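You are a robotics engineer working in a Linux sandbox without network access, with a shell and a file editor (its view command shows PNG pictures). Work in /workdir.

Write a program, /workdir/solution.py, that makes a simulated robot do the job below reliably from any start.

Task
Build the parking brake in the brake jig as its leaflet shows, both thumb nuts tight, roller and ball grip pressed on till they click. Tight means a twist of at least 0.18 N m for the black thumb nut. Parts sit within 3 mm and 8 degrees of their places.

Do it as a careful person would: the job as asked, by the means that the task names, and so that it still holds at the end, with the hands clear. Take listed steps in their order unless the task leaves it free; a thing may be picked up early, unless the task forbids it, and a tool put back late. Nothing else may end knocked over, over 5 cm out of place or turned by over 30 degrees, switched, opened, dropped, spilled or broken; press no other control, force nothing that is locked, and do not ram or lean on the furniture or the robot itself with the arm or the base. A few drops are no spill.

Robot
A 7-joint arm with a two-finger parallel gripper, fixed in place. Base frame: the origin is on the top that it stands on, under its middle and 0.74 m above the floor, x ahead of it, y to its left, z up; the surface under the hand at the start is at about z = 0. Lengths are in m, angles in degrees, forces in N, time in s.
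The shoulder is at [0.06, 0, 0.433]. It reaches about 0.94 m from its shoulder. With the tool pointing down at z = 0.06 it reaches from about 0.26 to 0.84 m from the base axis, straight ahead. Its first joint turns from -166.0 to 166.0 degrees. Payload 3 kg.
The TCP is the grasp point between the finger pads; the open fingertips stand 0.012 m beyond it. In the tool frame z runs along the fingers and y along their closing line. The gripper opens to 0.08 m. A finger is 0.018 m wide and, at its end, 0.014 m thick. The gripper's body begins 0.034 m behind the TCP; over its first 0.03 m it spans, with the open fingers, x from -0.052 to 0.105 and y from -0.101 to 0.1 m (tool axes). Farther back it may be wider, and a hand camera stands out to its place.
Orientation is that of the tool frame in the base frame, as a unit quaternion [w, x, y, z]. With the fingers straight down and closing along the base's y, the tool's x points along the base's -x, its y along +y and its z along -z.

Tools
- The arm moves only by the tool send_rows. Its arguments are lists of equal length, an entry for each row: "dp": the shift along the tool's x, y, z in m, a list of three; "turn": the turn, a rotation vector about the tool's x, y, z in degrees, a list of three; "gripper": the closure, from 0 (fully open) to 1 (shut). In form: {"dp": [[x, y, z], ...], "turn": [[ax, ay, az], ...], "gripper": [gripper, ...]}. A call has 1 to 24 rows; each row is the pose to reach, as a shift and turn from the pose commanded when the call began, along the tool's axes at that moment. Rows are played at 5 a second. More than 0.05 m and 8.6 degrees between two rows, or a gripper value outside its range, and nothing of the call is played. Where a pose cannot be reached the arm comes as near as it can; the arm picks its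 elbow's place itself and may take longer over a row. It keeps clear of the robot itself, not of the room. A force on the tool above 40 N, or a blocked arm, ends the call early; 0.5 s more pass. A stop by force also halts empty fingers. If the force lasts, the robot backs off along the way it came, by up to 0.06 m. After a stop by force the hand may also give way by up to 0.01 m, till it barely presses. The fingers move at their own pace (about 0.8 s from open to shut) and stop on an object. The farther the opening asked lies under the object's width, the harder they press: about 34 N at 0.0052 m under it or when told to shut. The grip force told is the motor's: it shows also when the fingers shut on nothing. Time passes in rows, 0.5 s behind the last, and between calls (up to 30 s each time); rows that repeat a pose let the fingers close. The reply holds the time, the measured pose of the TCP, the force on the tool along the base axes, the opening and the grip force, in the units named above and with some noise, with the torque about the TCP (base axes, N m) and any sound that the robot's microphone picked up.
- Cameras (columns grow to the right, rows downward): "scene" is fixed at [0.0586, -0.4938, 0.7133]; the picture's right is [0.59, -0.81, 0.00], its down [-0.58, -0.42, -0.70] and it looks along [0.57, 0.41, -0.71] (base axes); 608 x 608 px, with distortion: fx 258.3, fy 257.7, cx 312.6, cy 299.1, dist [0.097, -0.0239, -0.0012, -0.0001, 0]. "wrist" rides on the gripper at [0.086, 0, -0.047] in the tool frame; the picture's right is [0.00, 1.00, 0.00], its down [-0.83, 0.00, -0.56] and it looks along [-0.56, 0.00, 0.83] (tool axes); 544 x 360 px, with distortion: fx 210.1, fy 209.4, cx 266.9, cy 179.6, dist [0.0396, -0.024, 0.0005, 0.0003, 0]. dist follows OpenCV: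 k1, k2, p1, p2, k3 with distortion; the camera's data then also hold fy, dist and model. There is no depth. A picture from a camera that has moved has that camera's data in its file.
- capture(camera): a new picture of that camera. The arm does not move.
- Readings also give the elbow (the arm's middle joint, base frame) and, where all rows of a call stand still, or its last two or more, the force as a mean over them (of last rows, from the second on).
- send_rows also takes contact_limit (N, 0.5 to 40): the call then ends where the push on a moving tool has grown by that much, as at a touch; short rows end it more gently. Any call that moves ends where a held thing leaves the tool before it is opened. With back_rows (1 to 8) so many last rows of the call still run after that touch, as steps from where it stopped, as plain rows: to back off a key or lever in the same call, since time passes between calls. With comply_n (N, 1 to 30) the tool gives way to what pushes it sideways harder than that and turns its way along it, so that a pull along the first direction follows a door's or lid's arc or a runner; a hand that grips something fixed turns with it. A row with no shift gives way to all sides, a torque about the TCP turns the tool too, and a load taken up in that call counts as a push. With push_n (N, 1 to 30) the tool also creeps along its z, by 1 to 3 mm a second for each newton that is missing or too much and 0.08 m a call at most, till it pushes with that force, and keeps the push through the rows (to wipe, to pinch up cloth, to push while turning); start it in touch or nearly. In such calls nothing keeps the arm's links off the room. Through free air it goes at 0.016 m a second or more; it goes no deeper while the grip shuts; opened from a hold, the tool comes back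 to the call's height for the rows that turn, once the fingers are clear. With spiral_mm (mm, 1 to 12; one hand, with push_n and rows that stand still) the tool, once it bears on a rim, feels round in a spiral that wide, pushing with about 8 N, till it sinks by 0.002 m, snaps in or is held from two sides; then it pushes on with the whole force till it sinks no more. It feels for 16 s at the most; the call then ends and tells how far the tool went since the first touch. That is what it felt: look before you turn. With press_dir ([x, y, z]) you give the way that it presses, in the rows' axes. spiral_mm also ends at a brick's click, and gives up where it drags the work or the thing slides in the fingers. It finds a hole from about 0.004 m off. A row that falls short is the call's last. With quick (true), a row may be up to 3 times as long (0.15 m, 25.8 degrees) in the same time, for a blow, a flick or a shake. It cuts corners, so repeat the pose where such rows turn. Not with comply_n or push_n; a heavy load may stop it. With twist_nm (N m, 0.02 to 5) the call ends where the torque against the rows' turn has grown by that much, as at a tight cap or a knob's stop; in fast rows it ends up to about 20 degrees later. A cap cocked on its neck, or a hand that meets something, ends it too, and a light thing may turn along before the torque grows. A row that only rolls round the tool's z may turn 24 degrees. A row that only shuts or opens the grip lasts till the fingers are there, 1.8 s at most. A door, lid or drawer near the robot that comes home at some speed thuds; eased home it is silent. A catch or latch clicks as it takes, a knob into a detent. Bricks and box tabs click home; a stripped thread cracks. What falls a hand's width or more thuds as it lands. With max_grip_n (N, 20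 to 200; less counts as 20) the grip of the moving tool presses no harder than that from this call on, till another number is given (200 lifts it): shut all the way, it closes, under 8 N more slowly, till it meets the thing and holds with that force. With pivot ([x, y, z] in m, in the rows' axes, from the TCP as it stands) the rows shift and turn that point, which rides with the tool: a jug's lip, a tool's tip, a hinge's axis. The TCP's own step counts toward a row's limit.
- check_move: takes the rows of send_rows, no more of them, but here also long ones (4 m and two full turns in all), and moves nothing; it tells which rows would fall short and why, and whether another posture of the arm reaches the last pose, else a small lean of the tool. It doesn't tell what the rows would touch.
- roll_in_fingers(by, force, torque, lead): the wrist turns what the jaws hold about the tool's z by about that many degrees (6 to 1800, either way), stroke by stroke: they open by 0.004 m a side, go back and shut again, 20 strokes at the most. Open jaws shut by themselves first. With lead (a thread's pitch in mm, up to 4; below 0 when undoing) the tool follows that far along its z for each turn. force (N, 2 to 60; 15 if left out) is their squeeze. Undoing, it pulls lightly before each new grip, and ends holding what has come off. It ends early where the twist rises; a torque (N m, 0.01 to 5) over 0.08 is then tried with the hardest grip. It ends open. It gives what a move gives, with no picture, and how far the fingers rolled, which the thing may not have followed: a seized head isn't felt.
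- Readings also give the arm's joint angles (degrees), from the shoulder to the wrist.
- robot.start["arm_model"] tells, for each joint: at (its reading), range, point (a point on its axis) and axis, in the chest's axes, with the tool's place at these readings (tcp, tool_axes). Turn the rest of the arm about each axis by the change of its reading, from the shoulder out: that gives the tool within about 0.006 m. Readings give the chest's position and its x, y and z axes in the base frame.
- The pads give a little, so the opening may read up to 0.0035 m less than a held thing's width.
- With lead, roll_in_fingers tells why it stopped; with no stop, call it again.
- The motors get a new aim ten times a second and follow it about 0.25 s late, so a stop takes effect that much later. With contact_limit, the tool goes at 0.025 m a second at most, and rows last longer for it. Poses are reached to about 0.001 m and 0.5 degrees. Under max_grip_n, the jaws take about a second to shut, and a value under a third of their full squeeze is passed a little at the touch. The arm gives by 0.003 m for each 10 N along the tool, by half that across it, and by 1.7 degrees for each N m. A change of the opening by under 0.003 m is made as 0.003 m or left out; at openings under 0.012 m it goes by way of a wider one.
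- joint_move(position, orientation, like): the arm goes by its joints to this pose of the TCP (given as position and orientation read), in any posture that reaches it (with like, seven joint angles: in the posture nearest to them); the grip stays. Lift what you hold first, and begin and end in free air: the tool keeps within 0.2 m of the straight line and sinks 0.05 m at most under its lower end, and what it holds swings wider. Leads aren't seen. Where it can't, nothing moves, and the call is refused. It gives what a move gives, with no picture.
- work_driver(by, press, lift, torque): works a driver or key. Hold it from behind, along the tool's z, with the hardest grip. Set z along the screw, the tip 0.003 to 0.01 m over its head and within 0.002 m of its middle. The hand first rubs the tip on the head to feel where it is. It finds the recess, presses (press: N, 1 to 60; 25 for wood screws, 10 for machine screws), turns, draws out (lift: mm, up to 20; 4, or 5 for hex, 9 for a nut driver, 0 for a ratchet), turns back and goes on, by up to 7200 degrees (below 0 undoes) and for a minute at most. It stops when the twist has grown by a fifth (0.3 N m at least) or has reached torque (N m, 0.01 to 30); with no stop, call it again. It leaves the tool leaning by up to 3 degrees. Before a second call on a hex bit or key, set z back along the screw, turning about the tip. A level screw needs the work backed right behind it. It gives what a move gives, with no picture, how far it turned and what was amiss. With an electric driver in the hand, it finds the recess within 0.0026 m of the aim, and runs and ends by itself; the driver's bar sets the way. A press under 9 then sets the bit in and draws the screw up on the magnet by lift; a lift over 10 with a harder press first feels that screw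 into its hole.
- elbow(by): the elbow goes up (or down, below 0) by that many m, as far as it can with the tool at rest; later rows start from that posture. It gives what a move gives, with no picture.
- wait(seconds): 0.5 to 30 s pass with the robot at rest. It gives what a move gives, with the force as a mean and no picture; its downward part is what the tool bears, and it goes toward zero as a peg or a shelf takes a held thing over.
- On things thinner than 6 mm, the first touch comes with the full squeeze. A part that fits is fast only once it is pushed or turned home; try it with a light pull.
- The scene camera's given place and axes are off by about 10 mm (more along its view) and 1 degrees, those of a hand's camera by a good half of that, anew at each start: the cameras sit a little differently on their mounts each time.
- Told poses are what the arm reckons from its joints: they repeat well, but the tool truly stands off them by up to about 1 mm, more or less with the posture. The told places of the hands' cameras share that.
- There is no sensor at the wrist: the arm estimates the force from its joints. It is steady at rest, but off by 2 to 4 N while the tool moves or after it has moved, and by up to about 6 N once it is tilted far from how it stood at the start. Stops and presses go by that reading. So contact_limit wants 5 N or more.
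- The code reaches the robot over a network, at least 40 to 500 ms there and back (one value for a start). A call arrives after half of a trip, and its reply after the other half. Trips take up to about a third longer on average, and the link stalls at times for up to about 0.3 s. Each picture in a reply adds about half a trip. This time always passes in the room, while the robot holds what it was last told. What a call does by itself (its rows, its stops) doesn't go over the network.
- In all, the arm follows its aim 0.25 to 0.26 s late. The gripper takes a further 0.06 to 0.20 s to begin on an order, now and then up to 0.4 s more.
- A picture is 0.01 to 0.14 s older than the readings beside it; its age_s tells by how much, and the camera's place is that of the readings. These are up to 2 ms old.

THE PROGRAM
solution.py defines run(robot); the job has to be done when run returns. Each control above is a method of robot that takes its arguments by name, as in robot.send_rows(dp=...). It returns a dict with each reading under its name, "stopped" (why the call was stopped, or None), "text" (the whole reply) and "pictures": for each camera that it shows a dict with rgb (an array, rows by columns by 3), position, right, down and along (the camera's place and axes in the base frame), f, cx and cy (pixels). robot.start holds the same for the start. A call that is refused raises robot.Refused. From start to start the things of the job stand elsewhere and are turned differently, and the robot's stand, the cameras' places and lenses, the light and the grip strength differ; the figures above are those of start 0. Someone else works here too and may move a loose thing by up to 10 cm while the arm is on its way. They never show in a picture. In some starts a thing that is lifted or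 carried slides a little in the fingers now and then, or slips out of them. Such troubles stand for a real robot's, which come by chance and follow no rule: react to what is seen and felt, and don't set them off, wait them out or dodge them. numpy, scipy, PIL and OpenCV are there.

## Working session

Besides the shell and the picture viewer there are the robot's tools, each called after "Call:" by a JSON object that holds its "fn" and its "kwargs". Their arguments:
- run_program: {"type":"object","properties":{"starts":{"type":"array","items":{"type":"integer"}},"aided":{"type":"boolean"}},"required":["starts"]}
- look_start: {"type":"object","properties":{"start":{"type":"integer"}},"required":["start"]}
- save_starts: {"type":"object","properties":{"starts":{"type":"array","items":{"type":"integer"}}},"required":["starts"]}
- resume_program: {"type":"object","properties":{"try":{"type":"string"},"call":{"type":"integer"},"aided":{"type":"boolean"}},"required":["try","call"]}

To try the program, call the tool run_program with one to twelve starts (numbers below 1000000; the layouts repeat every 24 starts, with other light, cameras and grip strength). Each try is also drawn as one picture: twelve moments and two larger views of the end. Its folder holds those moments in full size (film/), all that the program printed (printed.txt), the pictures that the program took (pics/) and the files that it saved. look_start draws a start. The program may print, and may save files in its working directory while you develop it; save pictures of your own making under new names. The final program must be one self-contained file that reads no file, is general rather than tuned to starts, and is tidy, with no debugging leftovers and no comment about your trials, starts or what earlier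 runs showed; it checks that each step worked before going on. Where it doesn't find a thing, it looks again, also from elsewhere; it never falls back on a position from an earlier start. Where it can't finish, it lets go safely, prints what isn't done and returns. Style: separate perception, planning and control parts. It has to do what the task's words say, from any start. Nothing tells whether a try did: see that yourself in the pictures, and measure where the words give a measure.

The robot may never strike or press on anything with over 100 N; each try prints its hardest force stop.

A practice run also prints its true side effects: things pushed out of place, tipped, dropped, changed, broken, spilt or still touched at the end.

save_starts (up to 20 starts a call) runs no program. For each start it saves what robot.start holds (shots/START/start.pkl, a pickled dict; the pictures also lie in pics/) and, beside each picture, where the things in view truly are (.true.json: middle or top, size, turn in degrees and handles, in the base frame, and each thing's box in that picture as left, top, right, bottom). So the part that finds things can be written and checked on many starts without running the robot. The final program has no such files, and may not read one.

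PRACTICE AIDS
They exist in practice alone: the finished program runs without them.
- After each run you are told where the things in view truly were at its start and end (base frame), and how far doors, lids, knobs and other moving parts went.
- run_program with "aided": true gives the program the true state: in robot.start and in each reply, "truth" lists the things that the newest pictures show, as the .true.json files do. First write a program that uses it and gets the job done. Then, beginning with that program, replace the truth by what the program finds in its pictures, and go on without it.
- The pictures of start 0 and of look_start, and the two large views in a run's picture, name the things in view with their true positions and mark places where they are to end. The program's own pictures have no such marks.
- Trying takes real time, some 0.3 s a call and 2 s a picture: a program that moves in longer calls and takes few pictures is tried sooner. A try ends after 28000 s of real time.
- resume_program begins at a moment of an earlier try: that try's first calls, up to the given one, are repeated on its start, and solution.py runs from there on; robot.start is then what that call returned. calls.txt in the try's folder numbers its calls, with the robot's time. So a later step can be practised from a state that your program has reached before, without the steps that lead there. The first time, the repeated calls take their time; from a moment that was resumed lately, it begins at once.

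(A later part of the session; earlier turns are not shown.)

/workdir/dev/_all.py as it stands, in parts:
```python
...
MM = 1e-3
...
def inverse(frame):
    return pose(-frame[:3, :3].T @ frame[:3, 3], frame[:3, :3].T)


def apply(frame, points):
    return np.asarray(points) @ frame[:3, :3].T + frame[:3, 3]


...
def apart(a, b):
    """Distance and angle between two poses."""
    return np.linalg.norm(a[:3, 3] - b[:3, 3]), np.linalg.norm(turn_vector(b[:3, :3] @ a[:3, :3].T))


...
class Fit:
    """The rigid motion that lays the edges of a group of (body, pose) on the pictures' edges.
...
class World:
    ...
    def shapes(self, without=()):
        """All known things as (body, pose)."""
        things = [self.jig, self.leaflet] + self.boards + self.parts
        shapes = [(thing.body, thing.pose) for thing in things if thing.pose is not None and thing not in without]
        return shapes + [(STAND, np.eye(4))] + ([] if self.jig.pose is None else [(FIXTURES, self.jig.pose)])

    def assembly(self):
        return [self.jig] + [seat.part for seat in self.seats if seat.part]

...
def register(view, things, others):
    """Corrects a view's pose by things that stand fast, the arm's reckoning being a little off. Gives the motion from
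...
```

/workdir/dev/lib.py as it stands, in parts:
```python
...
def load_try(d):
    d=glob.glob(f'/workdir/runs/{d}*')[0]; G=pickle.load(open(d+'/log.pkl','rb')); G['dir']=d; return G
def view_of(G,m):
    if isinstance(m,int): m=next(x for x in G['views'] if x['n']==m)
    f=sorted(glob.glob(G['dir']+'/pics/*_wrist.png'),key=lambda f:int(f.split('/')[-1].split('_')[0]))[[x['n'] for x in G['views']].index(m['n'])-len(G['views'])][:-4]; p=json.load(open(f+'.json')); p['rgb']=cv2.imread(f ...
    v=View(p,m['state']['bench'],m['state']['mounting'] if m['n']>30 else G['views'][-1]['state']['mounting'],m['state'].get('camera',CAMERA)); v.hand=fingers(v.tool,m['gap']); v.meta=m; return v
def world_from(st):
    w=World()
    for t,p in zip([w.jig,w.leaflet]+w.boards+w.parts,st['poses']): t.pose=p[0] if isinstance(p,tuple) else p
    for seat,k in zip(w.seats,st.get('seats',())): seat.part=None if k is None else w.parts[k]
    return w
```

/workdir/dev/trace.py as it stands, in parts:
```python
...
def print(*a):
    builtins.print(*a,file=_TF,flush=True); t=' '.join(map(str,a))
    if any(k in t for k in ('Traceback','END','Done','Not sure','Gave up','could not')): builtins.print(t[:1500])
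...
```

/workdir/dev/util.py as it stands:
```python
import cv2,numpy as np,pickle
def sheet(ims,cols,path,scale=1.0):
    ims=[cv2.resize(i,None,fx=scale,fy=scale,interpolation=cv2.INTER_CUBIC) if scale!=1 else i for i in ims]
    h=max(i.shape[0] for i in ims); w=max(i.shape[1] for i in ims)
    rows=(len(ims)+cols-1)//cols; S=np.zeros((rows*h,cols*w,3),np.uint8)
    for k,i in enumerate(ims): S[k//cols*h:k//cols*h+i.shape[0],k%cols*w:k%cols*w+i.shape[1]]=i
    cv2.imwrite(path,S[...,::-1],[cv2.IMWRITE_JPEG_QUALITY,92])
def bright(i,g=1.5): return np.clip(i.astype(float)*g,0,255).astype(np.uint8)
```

```bash
cd /workdir; cat src/c2_search.py src/c4_checks.py
```

```text
# ======================================================================================================================
# Perception: finding things
# ======================================================================================================================

FLAT_SLACK = (0.01, 0.01, 1e-6, 1e-6, 1e-6, 0.1)
# The heights at which a part can stand: the bench, the boards, the jig's plate, the boards' rails and pegs.
SHELVES = np.array([0, 10, 14, 18]) * MM


def near_things(things, point, reach):
    return [(body, frame) for body, frame in things
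            if np.linalg.norm(apply(frame, body.centre) - point) < body.radius + reach]


def open_pixels(view, things):
    """A mask of the pixels that none of the solids (solid, pose) covers."""
    mask = np.ones(view.rgb.shape[:2], np.uint8)
    for solid, frame in things + [(solid, frame) for body, frame in view.hand for solid in body.solids]:
        corners = apply(frame, solid.surface(0) if solid.large else solid.corners)
        corners = corners[(corners - view.eye) @ view.pose[:3, 2] > 0.02]
        if len(corners) > 2:
            hull = cv2.convexHull(np.round(view.project(corners)[0]).astype(np.int32))
            cv2.fillConvexPoly(mask, hull, 0)
            cv2.polylines(mask, [hull], True, 0, 2)
    return mask


class Evidence:
    """From 0 to 1: how well several views agree that points lie in something of one material."""

    def __init__(self, views, material, known=()):
        alike = [(solid, frame) for body, frame in known for solid in body.solids
                 if solid.material in (material, None) or body is LEAFLET]
        self.layers = [(view, np.dstack([np.log(0.1 + 0.9 * view.likeness(material)), np.ones(view.rgb.shape[:2])])
                        .astype(np.float32) * open_pixels(view, alike)[..., None]) for view in views]

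    def __call__(self, points):
        total = np.zeros(points.shape[:-1] + (2,), np.float32)
        for view, layer in self.layers:
            pixels, shown = view.project(points)
            total += shown[..., None] * sample(layer, pixels)
        return np.exp(total[..., 0] / np.maximum(total[..., 1], 1)) * (total[..., 1] > min(2, len(self.layers)) - 0.5)


class Volume(Grid):
    """The evidence for a material in the cells round a place, and the room that known things take up there."""
    HEIGHT = 0.085

    def __init__(self, views, material, known, middle, half, cell):
        super().__init__(np.r_[middle[:2] - half, -1.5 * cell], np.r_[middle[:2] + half, self.HEIGHT], cell)
        self.depth = self.points[..., 2].copy()
        for body, frame in known:
            for solid in body.solids:
                corners = (apply(frame, solid.corners) - self.low) / cell
                cells = tuple(slice(max(0, int(low) - 2), max(0, int(high) + 4))
                              for low, high in zip(corners.min(0), corners.max(0)))
                self.depth[cells] = np.minimum(self.depth[cells], solid.distance(apply(inverse(frame), self.points[cells])))
        self.evidence = Evidence(views, material)(self.points.reshape(self.shape[0], -1, 3)).reshape(self.shape)
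        self.evidence[self.depth < 0] = -0.3
        self.tops = np.where(self.depth < cell, self.points[..., 2] - np.maximum(self.depth, 0), 0).max(2)

    def clearance(self, points):
        """How far sets of points are above what could bear them."""
        return (points[..., 2] - self.tops[self.cells(points)[:2]]).min(-1)

    def rays(self, views, count, steps=7):
        """For some pixels that show the material, points along their rays where the other views allow it."""
        points, rays = self.points[(self.evidence > 0.55) & (self.depth > 1.5 * MM)], [np.zeros((0, steps, 3))]
        for view in views if len(points) else ():
            pixels, ranges = view.project(points)[0], np.linalg.norm(points - view.eye, axis=1)
            bins = np.floor(pixels / (1.3 * self.cell * view.focal / ranges.mean())) @ (1, 1e4)
            order = np.lexsort((ranges, bins))
            _, first, sizes = np.unique(bins[order], return_index=True, return_counts=True)
            rays.append(points[order[first[:, None] + (np.outer(sizes - 1, np.linspace(0, 1, steps)) + 0.5).astype(int)]])
        rays = np.concatenate(rays)
        return rays[np.random.default_rng(1).permutation(len(rays))[:count]]


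def placed(points, centres, rotations):
    return centres[:, None] + points @ rotations.transpose(0, 2, 1)


def in_batches(function, *arrays, size=300):
    return np.concatenate([function(*(array[k:k + size] for array in arrays)) for k in range(0, len(arrays[0]), size)] or [[]])


def climb(rate, centres, rotations, spread, rounds, brood, origin=np.zeros(3), is_round=False, kept=6):
    """Better and better poses, bred from the best of those given; the best distinct ones with their rates. origin is
    where the poses' origin lies from the centres."""
    random, marks = np.random.default_rng(1), np.eye(3)[2:] if is_round else np.eye(3)[::2]
    for count in range(rounds):
        rates = in_batches(rate, centres, rotations)
        traits = np.c_[centres / 0.01, (marks @ rotations.transpose(0, 2, 1)).reshape(len(rates), -1) / 0.5]
        best, rest = [], np.argsort(-rates)[:2000]
        while len(rest) and len(best) < max(kept, 40 * 0.7 ** count):
            best.append(rest[0])
            rest = rest[np.linalg.norm(traits[rest] - traits[rest[0]], axis=1) > 1]
        if count == rounds - 1:
            return [(rates[k], pose(centres[k] + rotations[k] @ origin, rotations[k])) for k in best]
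        parents = np.resize(best, brood)
        steps = random.normal(size=(brood, 6)) * spread * 0.75 ** count
        steps[:len(best)] = 0
        centres = centres[parents] + steps[:, :3]
        rotations = Rotation.from_rotvec(steps[:, 3:]).as_matrix() @ rotations[parents]


def find_flat(kind, views, known, frame, xs, ys, yaws, tries=1500):
    """A thing that stands level in a region of the frame's plane, with its score."""
    def rate(centres, rotations):
        inside, outside = (evidence(placed(probes - kind.body.centre, centres, rotations)).mean(1)
                           for probes in (kind.inside, kind.outside))
        return inside - outside

    evidence = Evidence(views, kind.material, known)
    x, y, yaw = np.random.default_rng(1).uniform(*np.transpose([xs, ys, yaws]), (tries, 3)).T
    rotations = frame[:3, :3] @ Rotation.from_rotvec(np.outer(yaw, EZ), degrees=True).as_matrix()
    centres = apply(frame, np.c_[x, y, 0 * x]) + rotations @ kind.body.centre
    return climb(rate, centres, rotations, (0.012, 0.012, 0, 0, 0, 0.08), 8, 300, -kind.body.centre)[0]


def find_seeds(kind, views, known, frame, xs, ys, count):
    """The likeliest places of a part in a region of the frame's plane."""
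    cell = max(2 * MM, np.sqrt(np.ptp(xs) * np.ptp(ys) / 40000))
    grid = np.stack(np.meshgrid(np.arange(*xs, cell), np.arange(*ys, cell)), -1)
    points = np.stack([apply(frame, np.dstack([grid, np.full(grid.shape[:2], z * MM)])) for z in (5, 12, 20, 28, 36)])
    levels = Evidence(views, kind.material, known)(points.reshape(-1, grid.shape[1], 3)) ** 2
    size, seeds = min(kind.body.radius / 2.2, 0.014) / cell, []
    levels = np.stack([cv2.GaussianBlur(level, (0, 0), size) - 0.7 * cv2.GaussianBlur(level, (0, 0), 3 * size)
                       for level in levels.reshape(points.shape[:3])])
    levels[:, STAND.distance(points[0] * (1, 1, 0) + 0.09 * EZ) < 0] = 0
    while len(seeds) < count and levels.max() > 0.06:
        seeds.append(points[np.unravel_index(levels.argmax(), levels.shape)])
        levels[:, np.linalg.norm(points[0, ..., :2] - seeds[-1][:2], axis=2) < 0.8 * kind.body.radius + 0.006] = 0
    return seeds


def best_views(views, known, point, count):
    """Views that show the point from close by and from directions well apart."""
    around = point + 0.012 * np.array([EX, -EX, EY, -EY, EZ])
    large = [(body, frame) for body, frame in known if body in (STAND, FIXTURES, LEAFLET)]
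    rest, chosen = [view for view in views if view.sees(around, large).all()], []
    while rest and len(chosen) < count:
        chosen.append(min(rest, key=lambda view: np.linalg.norm(view.eye - point) * (
            1 + ramp(angle_between(point - view.eye, view.pose[:3, 2]), 30, 60)
            + sum(ramp(angle_between(view.eye - point, other.eye - point), 25, 0) for other in chosen))))
        rest.remove(chosen[-1])
    return chosen


class Sighting:
    """A part's pose fitted to the edges. Its worth is mostly the fit's share, and a little its being a usual pose."""

    def __init__(self, kind, frame, views, known, level=False):
        centre = apply(frame, kind.body.centre)
        if level:
            frame = nudged(frame, np.r_[0, 0, 0, np.radians(turn_vector(align(frame[:3, 2], EZ)))], centre)
        fit = Fit([(kind.body, frame)], views, near_things(known, centre, 0.1),
                  (0.005,) * 3 + ((1e-6, 1e-6, 0.2) if level else (0.2,) * 3), most=200)
        sunk = -apply(fit.pose, kind.body.corners)[:, 2].min()
        drop = min(SHELVES + sunk, key=abs)
        self.pose = shifted(fit.pose, drop * EZ) if level and abs(drop) < 1.7 * MM else fit.pose
        self.worth = fit.share * min(1, fit.shown) * ramp(sunk, 8 * MM, 2 * MM) * (1.07 if level else 1)
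        self.level = level


def settle(kind, frame, views, known):
    """A free fit of a part and, if it lies nearly level, a level one. A round part's slight tilt can't be told."""
    free = Sighting(kind, frame, views, known)
    tilt = angle_between(free.pose[:3, 2], EZ)
    level = [Sighting(kind, free.pose, views, known, True)] if tilt * kind.body.radius < 0.5 else []
    return level if kind.round and tilt < 14 else [free] + level


class PoseSearch:
    """Finds the pose of a part round a seed: first one that lies within what the views show of its colour and covers
    that, then one that fits the edges as well."""

    def __init__(self, kind, views, known, seed):
        self.kind, self.known, self.seed, self.random = kind, known, seed, np.random.default_rng(1)
        self.views, radius = best_views(views, known, seed, 5), kind.body.radius
        self.volume = Volume(self.views, kind.material, near_things(known, seed, 2 * radius + 0.02), seed,
                             1.8 * radius + 0.008, np.clip(radius / 18, 1.2 * MM, 2.2 * MM))
        self.rays = self.volume.rays(self.views, 200)

    def fill(self, centres, rotations):
        kind, volume = self.kind, self.volume
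        inside, skin = (placed(probes - kind.body.centre, centres, rotations) for probes in (kind.inside, kind.skin))
        lean = np.abs(np.arccos(np.clip(rotations[:, 2, 2], -1, 1)) - np.arccos(kind.rest[2, 2]))
        return (volume.evidence[volume.cells(inside)].mean(1) - 0.1 * ramp(volume.clearance(skin), 1 * MM, 8 * MM)
                - 0.06 * ramp(lean, 0, 0.8))

    def rate(self, centres, rotations):
        local = (self.rays.reshape(-1, 3) - centres[:, None]).astype(np.float32) @ rotations.astype(np.float32)
        misses = self.kind.distances[self.kind.grid.cells(local + self.kind.body.centre.astype(np.float32))]
        cover = ramp(misses.reshape(len(centres), len(self.rays), -1).min(2), 3 * MM, 0).mean(1)
        return (self.fill(centres, rotations) + cover) / 2

    def rough_poses(self, leans, tries):
        """Good poses with their rates, bred from ones that lean from the part's rest by about so many radians."""
        kind, volume, random = self.kind, self.volume, self.random
        odds = np.maximum(volume.evidence, 0.01) ** 4 * (np.linalg.norm(volume.points - self.seed, axis=-1) < 0.02)
        anchors = volume.points.reshape(-1, 3)[random.choice(odds.size, tries, p=odds.ravel() / odds.sum())]
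        spins = Rotation.from_rotvec(np.outer(random.uniform(0, 2 * np.pi, tries), EZ))
        tilts = Rotation.from_rotvec(random.normal(size=(tries, 3)) * np.resize(leans, tries)[:, None])
        rotations = (spins * tilts).as_matrix() @ kind.rest
        starts = kind.inside[random.integers(len(kind.inside), size=tries)] - kind.body.centre
        centres = anchors - np.einsum('nij,nj->ni', rotations, starts)
        kept = np.argsort(-in_batches(self.fill, centres, rotations))[:tries // 8]
        swing = min(0.25, 0.004 / kind.body.radius + 0.06)
        spread = (0.003,) * 3 + (min(swing, max(leans)),) * 2 + (swing,)
        return climb(self.rate, centres[kept], rotations[kept], spread, 9, tries // 30, -kind.body.centre, kind.round)

    def judged(self, frame):
        sightings = settle(self.kind, frame, self.views[:4], self.known)
        for sighting in sightings:
            where = apply(sighting.pose, self.kind.body.centre)[None], sighting.pose[None, :3, :3]
            sighting.score = sighting.worth * self.fill(*where)[0]
            sighting.merit = sighting.worth * max(0, self.rate(*where)[0]) ** 2
            sighting.rank = sighting.score + sighting.merit
        return sightings

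    def best(self, *guesses):
        """The best sighting, or None. Poses that are likely already can be given as guesses."""
        if len(self.views) < 2 or len(self.rays) < 20:
            return None
        found = self.rough_poses([0], 6000)[:2] + self.rough_poses([0.1, 0.3, 1.5], 24000)
        good = [frame for rate, frame in found if rate >= max(rate for rate, _ in found) - 0.12]
        sightings = [sighting for frame in good + list(guesses) for sighting in self.judged(frame)]
        for _ in range(6):
            best = max(sightings, key=lambda sighting: sighting.merit)
            step = self.random.normal(size=6) * ((1.5 * MM,) * 3 + (min(0.2, 0.003 / self.kind.body.radius + 0.06),) * 3)
            if best.worth > 0.1:
                sightings += self.judged(nudged(best.pose, step, apply(best.pose, self.kind.body.centre)))
        return max(sightings, key=lambda sighting: sighting.merit)

    def confirm(self, frame):
        """The sighting of a part that is likely to be in this pose still, or None."""
        if len(self.views) < 2 or len(self.rays) < 20:
            return None
        sighting = max(self.judged(frame), key=lambda sighting: sighting.merit)
        unmoved = apart(sighting.pose, frame)[0] < 2 * MM
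        if unmoved and sighting.score > 0.45 and sighting.merit > 0.35:
            return sighting
        best = self.best(frame)
        return sighting if unmoved and sighting.level and 1.5 * sighting.merit > best.merit else best


# ======================================================================================================================
# Perception: checks on things that are known already
# ======================================================================================================================

def has_gone(part, views, known):
    """Whether the views show the part's place, and nothing of its colour there."""
    points, shares = apply(part.pose, part.kind.inside), []
    for view in views:
        shown = view.sees(points, known)
        if shown.mean() > 0.6 and np.linalg.norm(view.eye - part.centre) < 0.36:
            shares.append(view.likeness(part.kind.material, view.project(points[shown])[0][None]).mean())
    return bool(shares) and max(shares) < 0.2


def bore_signs(frame, views, known):
    """For the roller's foot and its top: how much darker the end's middle is than its rim, or None if it isn't seen."""
    circle, signs = np.array([turn(EZ, angle) @ EX for angle in range(0, 360, 15)]), []
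    for height, outward in ((0, -frame[:3, 2]), (ROLLER.corners[:, 2].max(), frame[:3, 2])):
        middle, rim = (apply(frame, np.vstack([circle * r * MM + height * EZ for r in radii])) for radii in ((1, 2.5), (7.2, 8.6)))
        seen = [view for view in views if angle_between(view.eye - middle[0], outward) < 56
                and np.linalg.norm(view.eye - middle[0]) < 0.26 and view.sees(middle, known).all()]
        greys = [[np.median(sample(view.image.mean(2), view.project(points)[0][None])) + 2 for points in (rim, middle)]
                 for view in seen]
        signs.append(max(np.log(light / dark) for light, dark in greys) if greys else None)
    return signs


def bare_bench(views, jig):
    """Points in front of the jig round which the views show nothing but the bench."""
    cell = 0.01
    grid = np.stack(np.meshgrid(np.arange(-0.55, 0.5, cell), np.arange(-0.42, -0.07, cell)), -1)
    points = apply(jig, np.dstack([grid, np.zeros(grid.shape[:2])])) * (1, 1, 0)
    bare = np.pad(Evidence(views, 'bench')(points) > 0.5, 1).astype(np.uint8)
    room = cv2.distanceTransform(bare, cv2.DIST_L2, 3)[1:-1, 1:-1] * cell
    return points[(room > 0.035) & (grid[..., 1] > -0.33)]


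def register(view, things, others):
    """Corrects a view's pose by things that stand fast, the arm's reckoning being a little off. Gives the motion from
    where things are to where the arm reckons them."""
    motion = Fit([(thing.body, thing.pose) for thing in things], [view], others,
                 (1.5 * MM, 1.5 * MM, 0.8 * MM, 0.005, 0.005, 0.015), play=0.01 * MM).motion
    view.pose = inverse(motion) @ view.pose
    return motion


def seen_in_place(body, frame, views, others, play, yaws=(0,)):
    """The pose of a part that lies level and may have shifted by about play, or turned by one of the yaws."""
    fits = [Fit([(body, frame @ flat_pose(0, 0, 0, yaw))], views, others,
                (play, play, 1e-6, 1e-6, 1e-6, play / 0.04), play=0.2 * MM) for yaw in yaws]
    return max(fits, key=lambda fit: fit.share * (1.08 if fit is fits[0] else 1)).pose


def sits_at(kind, goal, views, others):
    """Whether the views show a part at its goal. A round one is on its pin or not at all: only its height is open."""
    slack = (0.05 * MM, 0.05 * MM, 3 * MM, 1e-4, 1e-4, 1e-4) if kind.round else (5 * MM,) * 3 + (0.2,) * 3
    fit = Fit([(kind.body, goal)], views, others, slack, play=0.2 * MM)
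    distance, angle = apart(fit.pose, goal)
    return fit.share * min(1, 2 * fit.shown) > 0.21 and distance < 2.8 * MM and angle < 6


def follow_assembly(world, views, others, disturbed):
    """Notes where the built parts sit now. The mount and its two arms have some play; the others ride on them."""
    seats = [seat for seat in world.seats if seat.part]
    for seat, offset in [(seat, inverse(seat.pose) @ seat.part.pose) for seat in seats]:
        part = seat.part
        part.pose = seat.pose @ offset
        if part.name in ('mount', 'lever', 'shoe arm'):
            rest = [(thing.body, thing.pose) for thing in world.assembly() if thing is not part] + others
            yaws = (0, -3, 3, 6, 9) if disturbed and part.name == 'mount' and len(seats) < 6 else (0,)
            part.pose = seen_in_place(part.body, part.pose, views, rest, (1 if disturbed else 0.4) * MM, yaws)


def seen_in_hand(kind, view, held_at):
    """The fit of a part between the fingers, and whether it has swung far. One view can't tell a slide along the
    fingers from one across them; it is taken for the first, as the part's weight pulls that way."""
    def best(slides, swings, slack, axes):
        starts = [view.tool @ nudged(held_at, np.r_[0, 0, slide * MM, 0, swing, 0], 0.003 * EZ)
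                  for slide in slides for swing in swings]
        return max((Fit([(kind.body, start)], [view], (), slack, axes=view.tool[:3, :3] @ axes,
                        centre=apply(view.tool, 0.003 * EZ), play=0.01 * MM) for start in starts), key=lambda fit: fit.share)

    def outdoes(fit, other):
        ways = np.array([turn(EZ, angle)[:2, 0] for angle in range(0, 360, 15)]).T
        extents = [(view.project(apply(frame, kind.body.corners))[0] @ ways).max(0) for frame in (fit.pose, other.pose)]
        return fit.share > 1.15 * other.share + 0.02 and np.abs(extents[0] - extents[1]).max() > 3

    tight = (0.1 * MM, 0.5 * MM, 1.5 * MM) + (0.1 * kind.body.radius,) * 3
    stayed, slid = (best(slides, [0], tight, np.eye(3)) for slides in ([0], (-3, -1.5, 1.5, 3, 6, 9)))
    swung = best((-2, 0, 2, 5), (-0.25, -0.08, 0.08, 0.25), (0.3 * MM, 1 * MM, 3 * MM, 0.02, 0.08, 0.02), turn(EY, 34))
    straight = slid if outdoes(slid, stayed) else stayed
    far = apart(swung.pose, straight.pose)[1] > 8
    return (swung, far) if outdoes(swung, straight) and (far or not kind.round) else (straight, False)
```

```bash
cd /workdir/dev; export OMP_NUM_THREADS=1; head -20 p1.py; (timeout 570 python3 p8.py 9,10,11,12 "range(0,40,2)" > o1.txt 2>&1 &) ; timeout 570 python3 p8.py 6,7,8,5,2 "range(0,40,2)" > o2.txt 2>&1; cat o1.txt o2.txt
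```

```text
"""offline planner test on detected worlds"""
from lib import *
def world_of(s):
    J,W=pickle.load(open(f'/workdir/dev/w{s}.pkl','rb')); w=World(); w.jig.pose=J
    for n,T in W:
        t=next(t for t in [w.leaflet]+w.boards+w.parts if t.kind.name==n and t.pose is None)
        t.pose=max(T@np.array(t.kind.flips),key=lambda F:F[2,2]) if t in w.parts else T
    return w
if __name__=='__main__':
  t0=time.time(); PL=None
  for s in map(int,sys.argv[1:]):
    w=world_of(s); st=pickle.load(open(f'/workdir/shots/{s%24}/start.pkl','rb')); pilot=Pilot(st)
    PL=PL or Planner(pilot); PL.pilot=pilot; q=np.array(st['joint angles']); t0=time.time(); msg=f'{s}({s%24}):'
    g=np.stack(np.meshgrid(np.arange(-.45,.45,.02),np.arange(-.33,-.13,.02)),-1).reshape(-1,2); spots=apply(w.jig.pose,np.c_[g,0*g[:,0]]); spots[:,2]=0
    def move(p,seat):
        global msg
        for k in range(4):
            tk=PL.taking(w,p,seat if not p.kind.round or angle_between(p.pose[:3,2],EZ)<.5 else None,q)
            if tk is None: msg+=f' {p.kind.name}:NOGRIP'; return False
            r,wd=tk.reach,tk.width
9 thumb nut 0 / 9 0:t0:6 4:t0:0 6:t180:31 8:t0:0 10:t144:30 30:t49:P9(12s) 32:t180:P13(13s) 34:t49:7 36:t180:31 46s
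10 thumb nut 0 / 10 0:t0:0 6:t180:31 8:t180:32 12:t49:11 14:t134:16 20:t0:0 24:t180:31 26:t0:8 34:t180:37 36:t145:29 25s
11 roller 0 / 11 2:t90:P11(11s) 6:t40:30 8:t36:7 10:t90:10 16:t90:26 24:t0:0 26:t90:9 30:t35:P5(17s) 32:t90:16 34:t90:9 36:t90:12 52s
12 ball grip 0 / 4 2:t70:13 26:t70:14w 34:t71:11 38:t101:16 11s
6 collar 2 / 13 0:t0:NO(22s) 4:t0:0 8:t44:P6(10s) 12:t89:NO(19s) 14:t0:1 18:t0:0 20:t1:6 22:t90:12 26:t0:0 30:t0:P3(12s) 32:t0:0 34:t0:0 36:t0:0 82s
7 collar 0 / 14 0:t0:1 6:t0:2 10:t0:P4w(14s) 12:t0:P6(14s) 14:t0:1 16:t0:1 20:t0:P3(13s) 22:t0:1 24:t89:14 28:t0:1 32:t0:P4(8s) 34:t0:P7w(12s) 36:t0:2 38:t0:1 79s
8 cover 1 / 20 0:t0:P7 2:t40:3 4:t21:1 6:t31:NO(9s) 8:t17:5 10:t0:1 12:t0:1 14:t0:1 16:t63:P9(12s) 18:t0:1 20:t27:1 22:t0:P5 24:t23:P8 26:t26:P6 28:t28:P7 30:t78:P8(12s) 32:t24:P5 34:t0:1 36:t0:P5 38:t40:P6(10s) 90s
5 link 1 / 17 0:t21:9 2:t0:2 4:t45:P6(15s) 6:t0:1 8:t27:NO(16s) 10:t24:P6(9s) 12:t0:3 14:t0:1 16:t0:7 18:t0:9 20:t0:1 26:t0:3 28:t1:1 30:t1:8 32:t25:3 34:t9:P5(9s) 38:t46:P6 80s
2 bush 0 / 17 0:t0:4 2:t70:12 4:t115:22 6:t116:30 8:t0:1 10:t0:0 12:t0:0 14:t113:26 16:t0:2 18:t113:P12(10s) 20:t0:0 22:t0:2 28:t0:0 30:t0:0 32:t116:30 34:t0:0 36:t0:1 33s
```

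```bash
cd /workdir/dev; export OMP_NUM_THREADS=1; cat v1.py; grep -h "saw collar" ../runs/02[6-9]*/trace.txt | awk '{print $4}' | sort | uniq -c | awk '{printf "%s(%s) ", $2,$1}' | cut -c1-3000
```

```text
"""v1.py TRY n1 n2 .. : views nearest to those calls with the believed world drawn"""
from lib import *
G=load_try(sys.argv[1]); ims=[]
for n in sys.argv[2:]:
    m=min(G['views'],key=lambda m:abs(m['n']-int(n))); v=view_of(G,m); w=world_from(m['state'])
    items=[(p.body,p.pose) for p in w.parts if p.pose is not None and p is not (w.parts[m['state']['held']] if m['state']['held'] is not None else None)]
    if m['state']['held'] is not None: items.append((w.parts[m['state']['held']].body,v.tool@m['state']['held_at']))
    z=float(os.environ.get('Z',1.2)); c=tuple(map(int,os.environ.get('C','0,0,544,360').split(',')))
    im=draw(v,items,scale=z,crop=c) if os.environ.get('D') else cv2.resize(bright(v.rgb[c[1]:c[3],c[0]:c[2]],1.4),None,fx=z,fy=z,interpolation=cv2.INTER_CUBIC)
    cv2.putText(im,f"{m['n']} {m['tags'][-1] if m['tags'] else ''}",(4,14),0,.5,(255,255,0),1); ims.append(im)
k=int(os.environ.get('K',2))
while len(ims)%k: ims.append(ims[0]*0)
cv2.imwrite('v/a.png',np.vstack([np.hstack(ims[i:i+k]) for i in range(0,len(ims),k)])[...,::-1])
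0.18/0.06(1) 0.19/0.05(1) 0.19/0.07(3) 0.20/0.06(1) 0.20/0.07(1) 0.21/0.06(2) 0.21/0.07(3) 0.21/0.08(1) 0.22/0.07(5) 0.22/0.08(3) 0.23/0.07(1) 0.23/0.08(2) 0.24/0.08(1) 0.25/0.08(2) 0.25/0.09(1) 0.26/0.09(1) 0.26/0.10(1) 0.27/0.09(1) 0.27/0.10(1) 0.28/0.10(1) 0.28/0.12(1) 0.29/0.09(1) 0.31/0.10(2) 0.31/0.11(1) 0.32/0.12(2) 0.32/0.25(1) 0.33/0.12(1) 0.33/0.13(1) 0.33/0.14(1) 0.33/0.23(1) 0.34/0.20(1) 0.35/0.13(2) 0.36/0.34(1) 0.37/0.21(1) 0.37/0.35(1) 0.38/0.34(1) 0.39/0.22(1) 0.39/0.31(1) 0.40/0.16(1) 0.40/0.24(1) 0.40/0.26(2) 0.40/0.27(1) 0.40/0.35(1) 0.40/0.37(1) 0.41/0.26(1) 0.41/0.33(1) 0.42/0.12(1) 0.42/0.26(1) 0.42/0.31(1) 0.43/0.10(1) 0.43/0.13(1) 0.43/0.37(1) 0.43/0.40(1) 0.44/0.11(1) 0.44/0.17(1) 0.44/0.33(2) 0.45/0.11(2) 0.45/0.12(1) 0.45/0.26(1) 0.45/0.32(2) 0.45/0.33(1) 0.45/0.38(1) 0.45/0.42(1) 0.45/0.44(1) 0.46/0.11(2) 0.46/0.12(3) 0.46/0.29(1) 0.46/0.32(2) 0.46/0.33(1) 0.46/0.39(1) 0.47/0.11(1) 0.47/0.13(1) 0.47/0.32(1) 0.47/0.42(1) 0.47/0.45(1) 0.48/0.13(1) 0.48/0.26(1) 0.48/0.29(1) 0.48/0.43(1) 0.48/0.46(1) 0.49/0.35(1) 0.49/0.40(1) 0.49/0.45(1) 0.49/0.46(1) 0.50/0.41(1) 0.50/0.42(1) 0.50/0.46(1) 0.50/0.49(1) 0.50/0.50(1) 0.51/0.29(1) 0.51/0.46(1) 0.52/0.30(1) 0.52/0.37(1) 0.52/0.40(1) 0.52/0.43(1) 0.52/0.44(1) 0.52/0.45(1) 0.53/0.37(2) 0.53/0.41(1) 0.53/0.43(1) 0.53/0.46(1) 0.53/0.47(1) 0.53/0.48(1) 0.54/0.32(2) 0.54/0.37(1) 0.54/0.40(1) 0.55/0.39(1) 0.55/0.40(1) 0.55/0.42(1) 0.55/0.46(1) 0.56/0.34(1) 0.56/0.40(1) 0.56/0.42(1) 0.56/0.47(1) 0.56/0.48(2) 0.57/0.37(1) 0.57/0.43(1) 0.57/0.46(1) 0.58/0.43(1) 0.58/0.52(1) 0.59/0.17(1) 0.59/0.41(1) 0.59/0.46(1) 0.59/0.47(2) 0.59/0.50(2) 0.60/0.48(1) 0.61/0.43(2) 0.61/0.44(2) 0.61/0.49(1) 0.62/0.52(1) 0.63/0.40(1) 0.63/0.59(2) 0.64/0.49(1) 0.65/0.43(1) 0.65/0.46(1) 0.65/0.47(1) 0.65/0.51(1) 0.65/0.53(1) 0.66/0.44(2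) 0.66/0.55(1) 0.67/0.52(1) 0.69/0.58(1) 0.70/0.48(1) 0.71/0.59(1) 0.73/0.66(1) 0.75/0.66(1) 0.75/0.69(1) 0.81/0.76(2) 0.82/0.76(3) 0.83/0.74(1) 0.84/0.77(1) 0.84/0.79(1) 0.85/0.77(1) 0.89/0.83(1) 
```

```bash
cd /workdir/dev; export OMP_NUM_THREADS=1; C=170,70,370,250 Z=2.6 K=3 D=1 python3 v1.py 029_start252 740 743 746 751 754 757
```

```text
(no output)
```

View /workdir/dev/v/a.png

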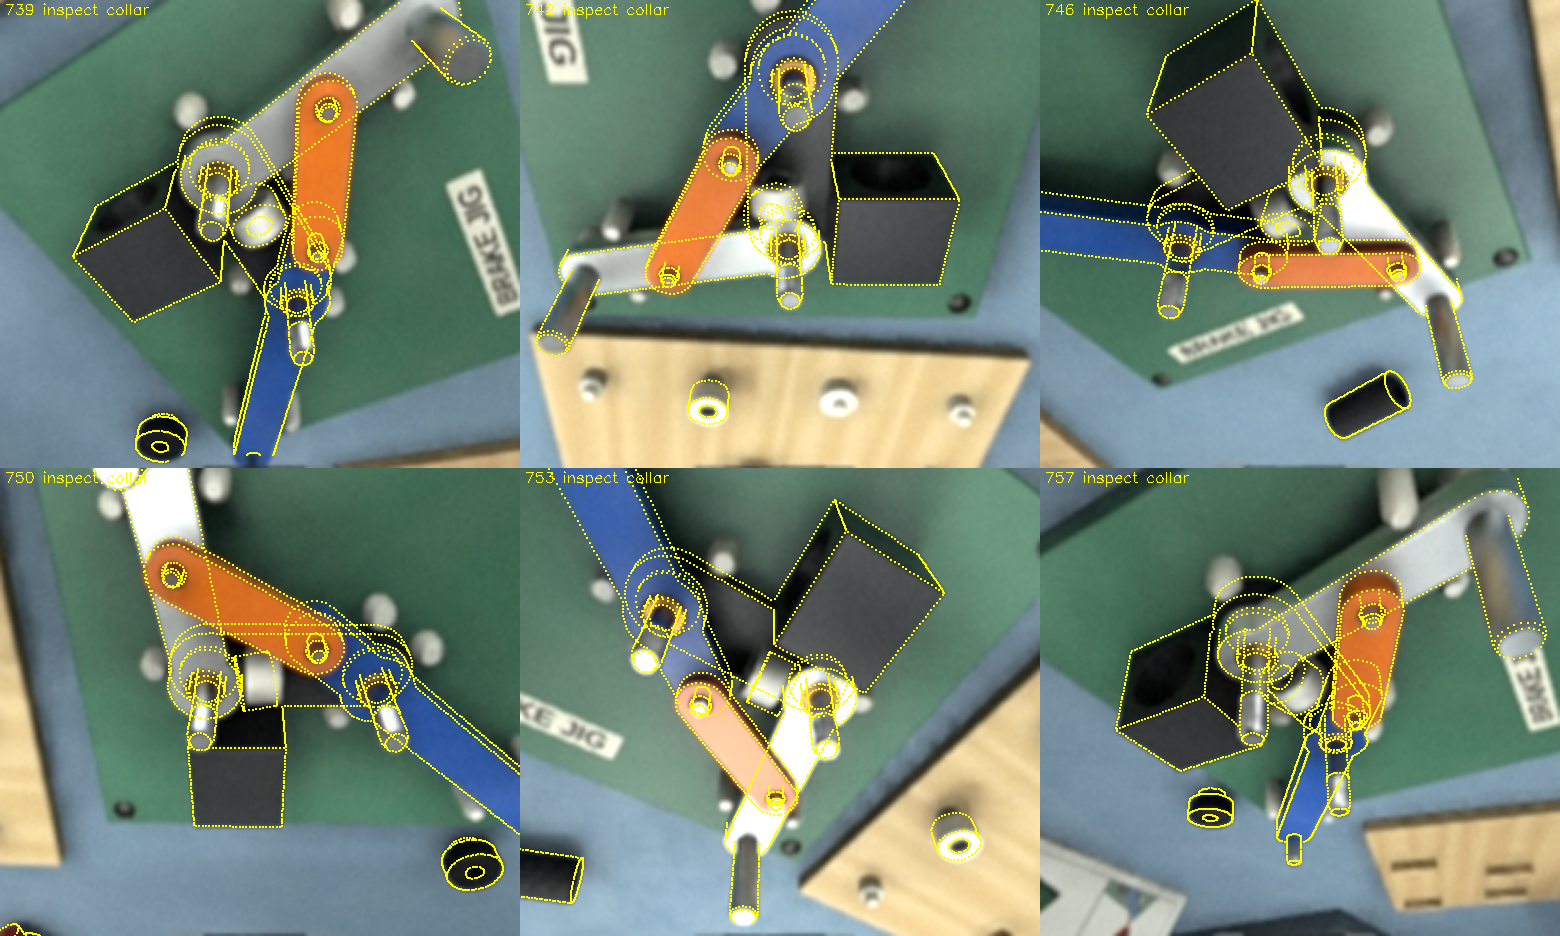

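```bash
cd /workdir/dev; export OMP_NUM_THREADS=1; cat > t56.py <<'E'
from lib import *
G=load_try('029_start250'); seen=set()
for m in G['views']:
    if m['n']>776:
        J=inverse(m['state']['poses'][0])
        for t in m['truth']:
            if 'collar' in t['name']:
                k=tuple((apply(J,np.array(t['centre']))*1e3).round(-1))
                if k not in seen: seen.add(k); print(m['n'],k,t['tilt'])
E
python3 t56.py; grep -h "saw " ../runs/02[6-9]*/trace.txt | grep -v collar | sed 's/^ *saw //; s/ score /|/' | awk -F'|' '{split($2,a," "); split(a[1],b,"/"); r=b[1]+b[2]; n[$1]++; if(r<0.65) m[$1]++; if(r<0.5) k[$1]++; if (r<0.4) j[$1]++} END{for(x in n) print x,n[x],m[x],k[x],j[x]}'; grep -h "saw " ../runs/02[6-9]*/trace.txt | grep -v collar | awk '{for(i=1;i<=NF;i++) if($i=="score"){split($(i+1),b,"/"); if(b[1]+b[2]<0.45) print}}' | head -40; ls ../runs/029_start250/film | head -20
```

```text
783 (np.float64(160.0), np.float64(-100.0), np.float64(20.0)) 0
783 (np.float64(240.0), np.float64(510.0), np.float64(10.0)) 90
ball grip 92   
bush 176 7 2 
roller 96 2  
link 87   
thumb nut 189 21 1 
shoe arm 90 12  
lever 81 1  
mount 76 8 2 2
cover 70   
    saw mount score 0.24/0.14 [-70.  56.  35.] err[ 0.48 -1.04 -0.32] tilt 90/90
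    saw mount score 0.23/0.12 [-70.  55.  34.] err[-0.08 -0.74 -0.63] tilt 90/90
00_0s.png
01_51s.png
02_108s.png
03_199s.png
04_332s.png
05_509s.png
06_777s.png
07_1014s.png
08_1251s.png
09_1472s.png
10_1821s.png
11_2157s.png
```

```bash
cd /workdir/dev; export OMP_NUM_THREADS=1; cat > t57.py <<'E'
"""sits_at for all flat built parts on the inspect/check views near the jig"""
from lib import *
import collections
for d in sys.argv[1:]:
    G=load_try(d); groups=collections.OrderedDict()
    V=G['views']; 
    for i,m in enumerate(V):
        if m['tags'] and m['tags'][-1].startswith('check'): groups.setdefault((m['tags'][-1],tuple(m['state']['seats'])),[]).append(m)
    for (tag,seats),ms in groups.items():
        if sum(k is not None for k in seats)<4 or sum(k is not None for k in seats)>9: continue
        w=world_from(ms[-1]['state']); views=[view_of(G,m) for m in ms[-3:]]
        for v in views: register(v,w.assembly(),[])
        out=[]
        for s in w.seats:
            if s.part and not s.part.kind.round:
                fit=Fit([(s.part.body,s.part.pose)],views,w.shapes([s.part]),(5*MM,)*3+(0.2,)*3,play=.2*MM); a=apart(fit.pose,s.pose)
                out.append(f"{s.name[:5]} {fit.share*min(1,2*fit.shown):.2f} {a[0]*1e3:.1f} {a[1]:.1f}{'' if fit.share*min(1,2*fit.shown)>.21 and a[0]<2.8*MM and a[1]<6 else ' XXX'}")
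        print(d[-3:],tag[6:12].ljust(6),len(views),' | '.join(out),flush=True)
E
(python3 t57.py 028_start240 028_start241 028_start243 027_start112 027_start114 > o1.txt 2>&1 &); python3 t57.py 028_start244 028_start248 029_start251 029_start255 026_start120 > o2.txt 2>&1; sleep 5; cat o1.txt o2.txt
```

```text
240 shoe a 3 mount 0.36 0.3 0.2 | lever 0.51 0.3 0.5
240 link l 3 mount 0.38 0.2 0.3 | lever 0.48 0.3 0.9 | shoe  0.59 0.8 0.3
240 collar 2 mount 0.39 0.3 0.4 | lever 0.46 0.2 0.6 | shoe  0.66 0.9 0.9 | link 0.57 0.5 1.3
240 collar 2 mount 0.34 0.7 1.0 | lever 0.50 0.6 1.6 | shoe  0.60 0.8 0.6 | link 0.70 0.7 3.1
240 cover  3 mount 0.36 0.8 0.6 | lever 0.49 1.3 0.7 | shoe  0.50 1.1 0.1 | link 0.60 0.9 0.3
240 thumb  2 mount 0.31 1.5 1.1 | lever 0.59 1.9 0.9 | shoe  0.56 1.2 1.6 | link 0.65 2.1 2.9 | cover 0.53 1.5 2.2
241 shoe a 3 mount 0.38 0.8 0.8 | lever 0.63 1.0 0.5
241 link l 3 mount 0.41 0.5 0.8 | lever 0.61 1.0 0.4 | shoe  0.59 0.3 0.7
241 collar 2 mount 0.44 0.7 0.8 | lever 0.54 0.4 0.7 | shoe  0.67 0.4 0.9 | link 0.68 0.7 3.1
241 collar 2 mount 0.42 0.6 0.8 | lever 0.61 0.5 0.2 | shoe  0.70 0.7 0.5 | link 0.66 0.7 2.5
241 cover  3 mount 0.35 0.8 1.2 | lever 0.63 0.5 0.4 | shoe  0.59 0.4 0.3 | link 0.66 0.4 1.3
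241 thumb  2 mount 0.33 1.3 0.9 | lever 0.53 2.0 1.2 | shoe  0.64 0.7 0.3 | link 0.65 0.5 1.4 | cover 0.59 1.5 1.8
243 shoe a 3 mount 0.48 0.6 0.8 | lever 0.59 1.1 0.6
243 link l 3 mount 0.41 1.0 0.4 | lever 0.59 0.9 0.6 | shoe  0.64 0.6 0.2
243 collar 2 mount 0.42 1.2 0.8 | lever 0.57 0.5 0.2 | shoe  0.63 0.9 0.4 | link 0.58 0.6 0.9
243 collar 2 mount 0.48 1.5 0.9 | lever 0.59 0.8 0.9 | shoe  0.70 0.6 0.5 | link 0.63 0.7 1.4
243 cover  3 mount 0.40 1.3 0.7 | lever 0.60 0.8 0.5 | shoe  0.59 0.6 0.7 | link 0.66 0.3 0.3
243 thumb  2 mount 0.42 1.6 2.5 | lever 0.63 0.6 0.4 | shoe  0.56 1.4 0.6 | link 0.67 1.0 1.6 | cover 0.69 1.1 2.5
112 shoe a 3 mount 0.43 0.9 0.6 | lever 0.59 0.1 0.7
112 link l 3 mount 0.43 0.8 0.4 | lever 0.57 0.2 0.8 | shoe  0.61 0.3 0.4
112 collar 2 mount 0.37 0.9 0.6 | lever 0.63 0.8 0.9 | shoe  0.62 0.7 0.8 | link 0.69 0.5 2.9
112 collar 2 mount 0.45 1.1 0.9 | lever 0.53 0.9 0.7 | shoe  0.68 0.4 0.5 | link 0.58 0.4 2.5
112 cover  3 mount 0.35 1.0 0.7 | lever 0.59 0.3 0.5 | shoe  0.57 0.5 1.0 | link 0.70 0.5 0.3
112 thumb  2 mount 0.37 1.2 2.0 | lever 0.55 1.1 0.7 | shoe  0.37 5.0 7.0 XXX | link 0.72 0.9 1.1 | cover 0.53 1.2 2.5
114 shoe a 3 mount 0.44 0.4 0.4 | lever 0.61 0.7 0.3
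114 link l 3 mount 0.46 0.5 0.3 | lever 0.56 0.4 0.2 | shoe  0.68 0.9 0.3
114 collar 2 mount 0.47 0.6 0.7 | lever 0.65 0.6 0.9 | shoe  0.56 0.6 0.2 | link 0.81 0.9 1.7
114 collar 2 mount 0.43 0.4 0.9 | lever 0.63 0.5 0.4 | shoe  0.61 0.5 0.4 | link 0.63 0.8 0.7
114 cover  3 mount 0.40 1.1 0.7 | lever 0.64 0.6 0.3 | shoe  0.59 0.4 0.7 | link 0.63 0.7 2.4
114 thumb  2 mount 0.34 1.5 0.8 | lever 0.61 0.4 0.7 | shoe  0.58 0.8 0.9 | link 0.71 0.6 0.6 | cover 0.67 0.7 0.4
244 shoe a 3 mount 0.42 0.4 0.9 | lever 0.59 1.0 0.2
244 link l 3 mount 0.44 0.6 0.8 | lever 0.55 0.5 0.2 | shoe  0.64 0.7 0.6
244 collar 2 mount 0.48 0.5 0.8 | lever 0.58 0.2 0.1 | shoe  0.61 0.8 0.8 | link 0.71 0.6 1.0
244 collar 2 mount 0.42 0.8 0.8 | lever 0.60 0.4 0.2 | shoe  0.68 0.9 1.0 | link 0.66 0.4 2.4
244 cover  3 mount 0.38 0.8 0.7 | lever 0.64 0.5 0.3 | shoe  0.60 0.5 0.3 | link 0.71 0.4 0.7
244 thumb  2 mount 0.41 1.7 1.1 | lever 0.46 1.9 0.6 | shoe  0.52 1.2 1.6 | link 0.68 1.7 3.1 | cover 0.59 2.1 3.0
248 shoe a 3 mount 0.38 1.2 1.5 | lever 0.60 1.2 0.7
248 link l 3 mount 0.37 0.6 0.7 | lever 0.59 1.0 1.6 | shoe  0.62 0.7 0.2
248 collar 2 mount 0.46 0.7 0.9 | lever 0.56 0.8 0.6 | shoe  0.64 0.7 0.3 | link 0.78 0.8 1.8
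248 collar 2 mount 0.39 0.5 1.0 | lever 0.50 0.5 0.7 | shoe  0.57 0.5 0.3 | link 0.55 0.4 2.2
248 cover  3 mount 0.38 0.9 0.9 | lever 0.59 1.1 0.7 | shoe  0.54 0.5 0.6 | link 0.64 0.9 0.9
248 thumb  2 mount 0.30 1.0 1.2 | lever 0.59 1.3 0.4 | shoe  0.57 0.5 0.6 | link 0.78 0.3 0.4 | cover 0.54 1.3 1.2
251 shoe a 3 mount 0.41 0.8 0.5 | lever 0.67 1.1 0.8
251 link l 3 mount 0.45 0.9 0.4 | lever 0.60 0.9 1.0 | shoe  0.65 0.7 0.5
251 collar 2 mount 0.44 1.0 0.7 | lever 0.56 0.4 0.5 | shoe  0.63 0.8 0.7 | link 0.74 0.5 0.5
251 collar 2 mount 0.51 1.3 1.2 | lever 0.58 0.8 0.2 | shoe  0.59 1.1 0.8 | link 0.81 0.9 1.2
251 cover  3 mount 0.41 1.3 1.1 | lever 0.63 0.7 0.4 | shoe  0.58 0.8 0.6 | link 0.66 0.6 0.8
251 thumb  2 mount 0.41 1.5 0.8 | lever 0.66 1.1 1.6 | shoe  0.51 0.8 1.0 | link 0.77 2.4 3.2 | cover 0.56 0.9 1.4
255 shoe a 3 mount 0.38 0.3 0.7 | lever 0.62 1.0 0.3
255 link l 3 mount 0.39 0.6 0.8 | lever 0.56 0.8 0.2 | shoe  0.62 0.4 0.4
255 collar 2 mount 0.46 0.8 1.1 | lever 0.52 0.6 0.2 | shoe  0.65 0.8 1.1 | link 0.63 1.0 4.0
255 collar 2 mount 0.46 0.5 1.0 | lever 0.53 0.6 0.8 | shoe  0.57 0.7 0.4 | link 0.55 0.6 1.4
255 cover  3 mount 0.35 0.9 0.9 | lever 0.62 0.8 0.9 | shoe  0.59 0.5 0.4 | link 0.69 0.8 1.0
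255 thumb  2 mount 0.37 0.4 0.7 | lever 0.52 1.2 0.5 | shoe  0.61 1.3 1.7 | link 0.60 0.8 1.2 | cover 0.57 0.8 1.1
120 shoe a 3 mount 0.49 0.3 0.8 | lever 0.52 0.2 0.1
120 link l 3 mount 0.44 0.5 0.8 | lever 0.56 0.2 0.8 | shoe  0.62 0.9 0.3
120 collar 2 mount 0.51 0.1 0.5 | lever 0.61 0.3 0.7 | shoe  0.71 0.8 1.9 | link 0.68 0.6 0.4
120 collar 2 mount 0.51 0.2 0.9 | lever 0.45 0.4 1.3 | shoe  0.66 0.9 0.5 | link 0.74 0.7 0.6
120 cover  3 mount 0.40 0.6 1.0 | lever 0.55 0.4 0.4 | shoe  0.56 1.3 0.4 | link 0.61 0.4 0.1
120 thumb  2 mount 0.36 1.1 1.2 | lever 0.67 1.2 0.7 | shoe  0.58 1.5 1.3 | link 0.68 0.5 1.0 | cover 0.62 1.0 1.8
```

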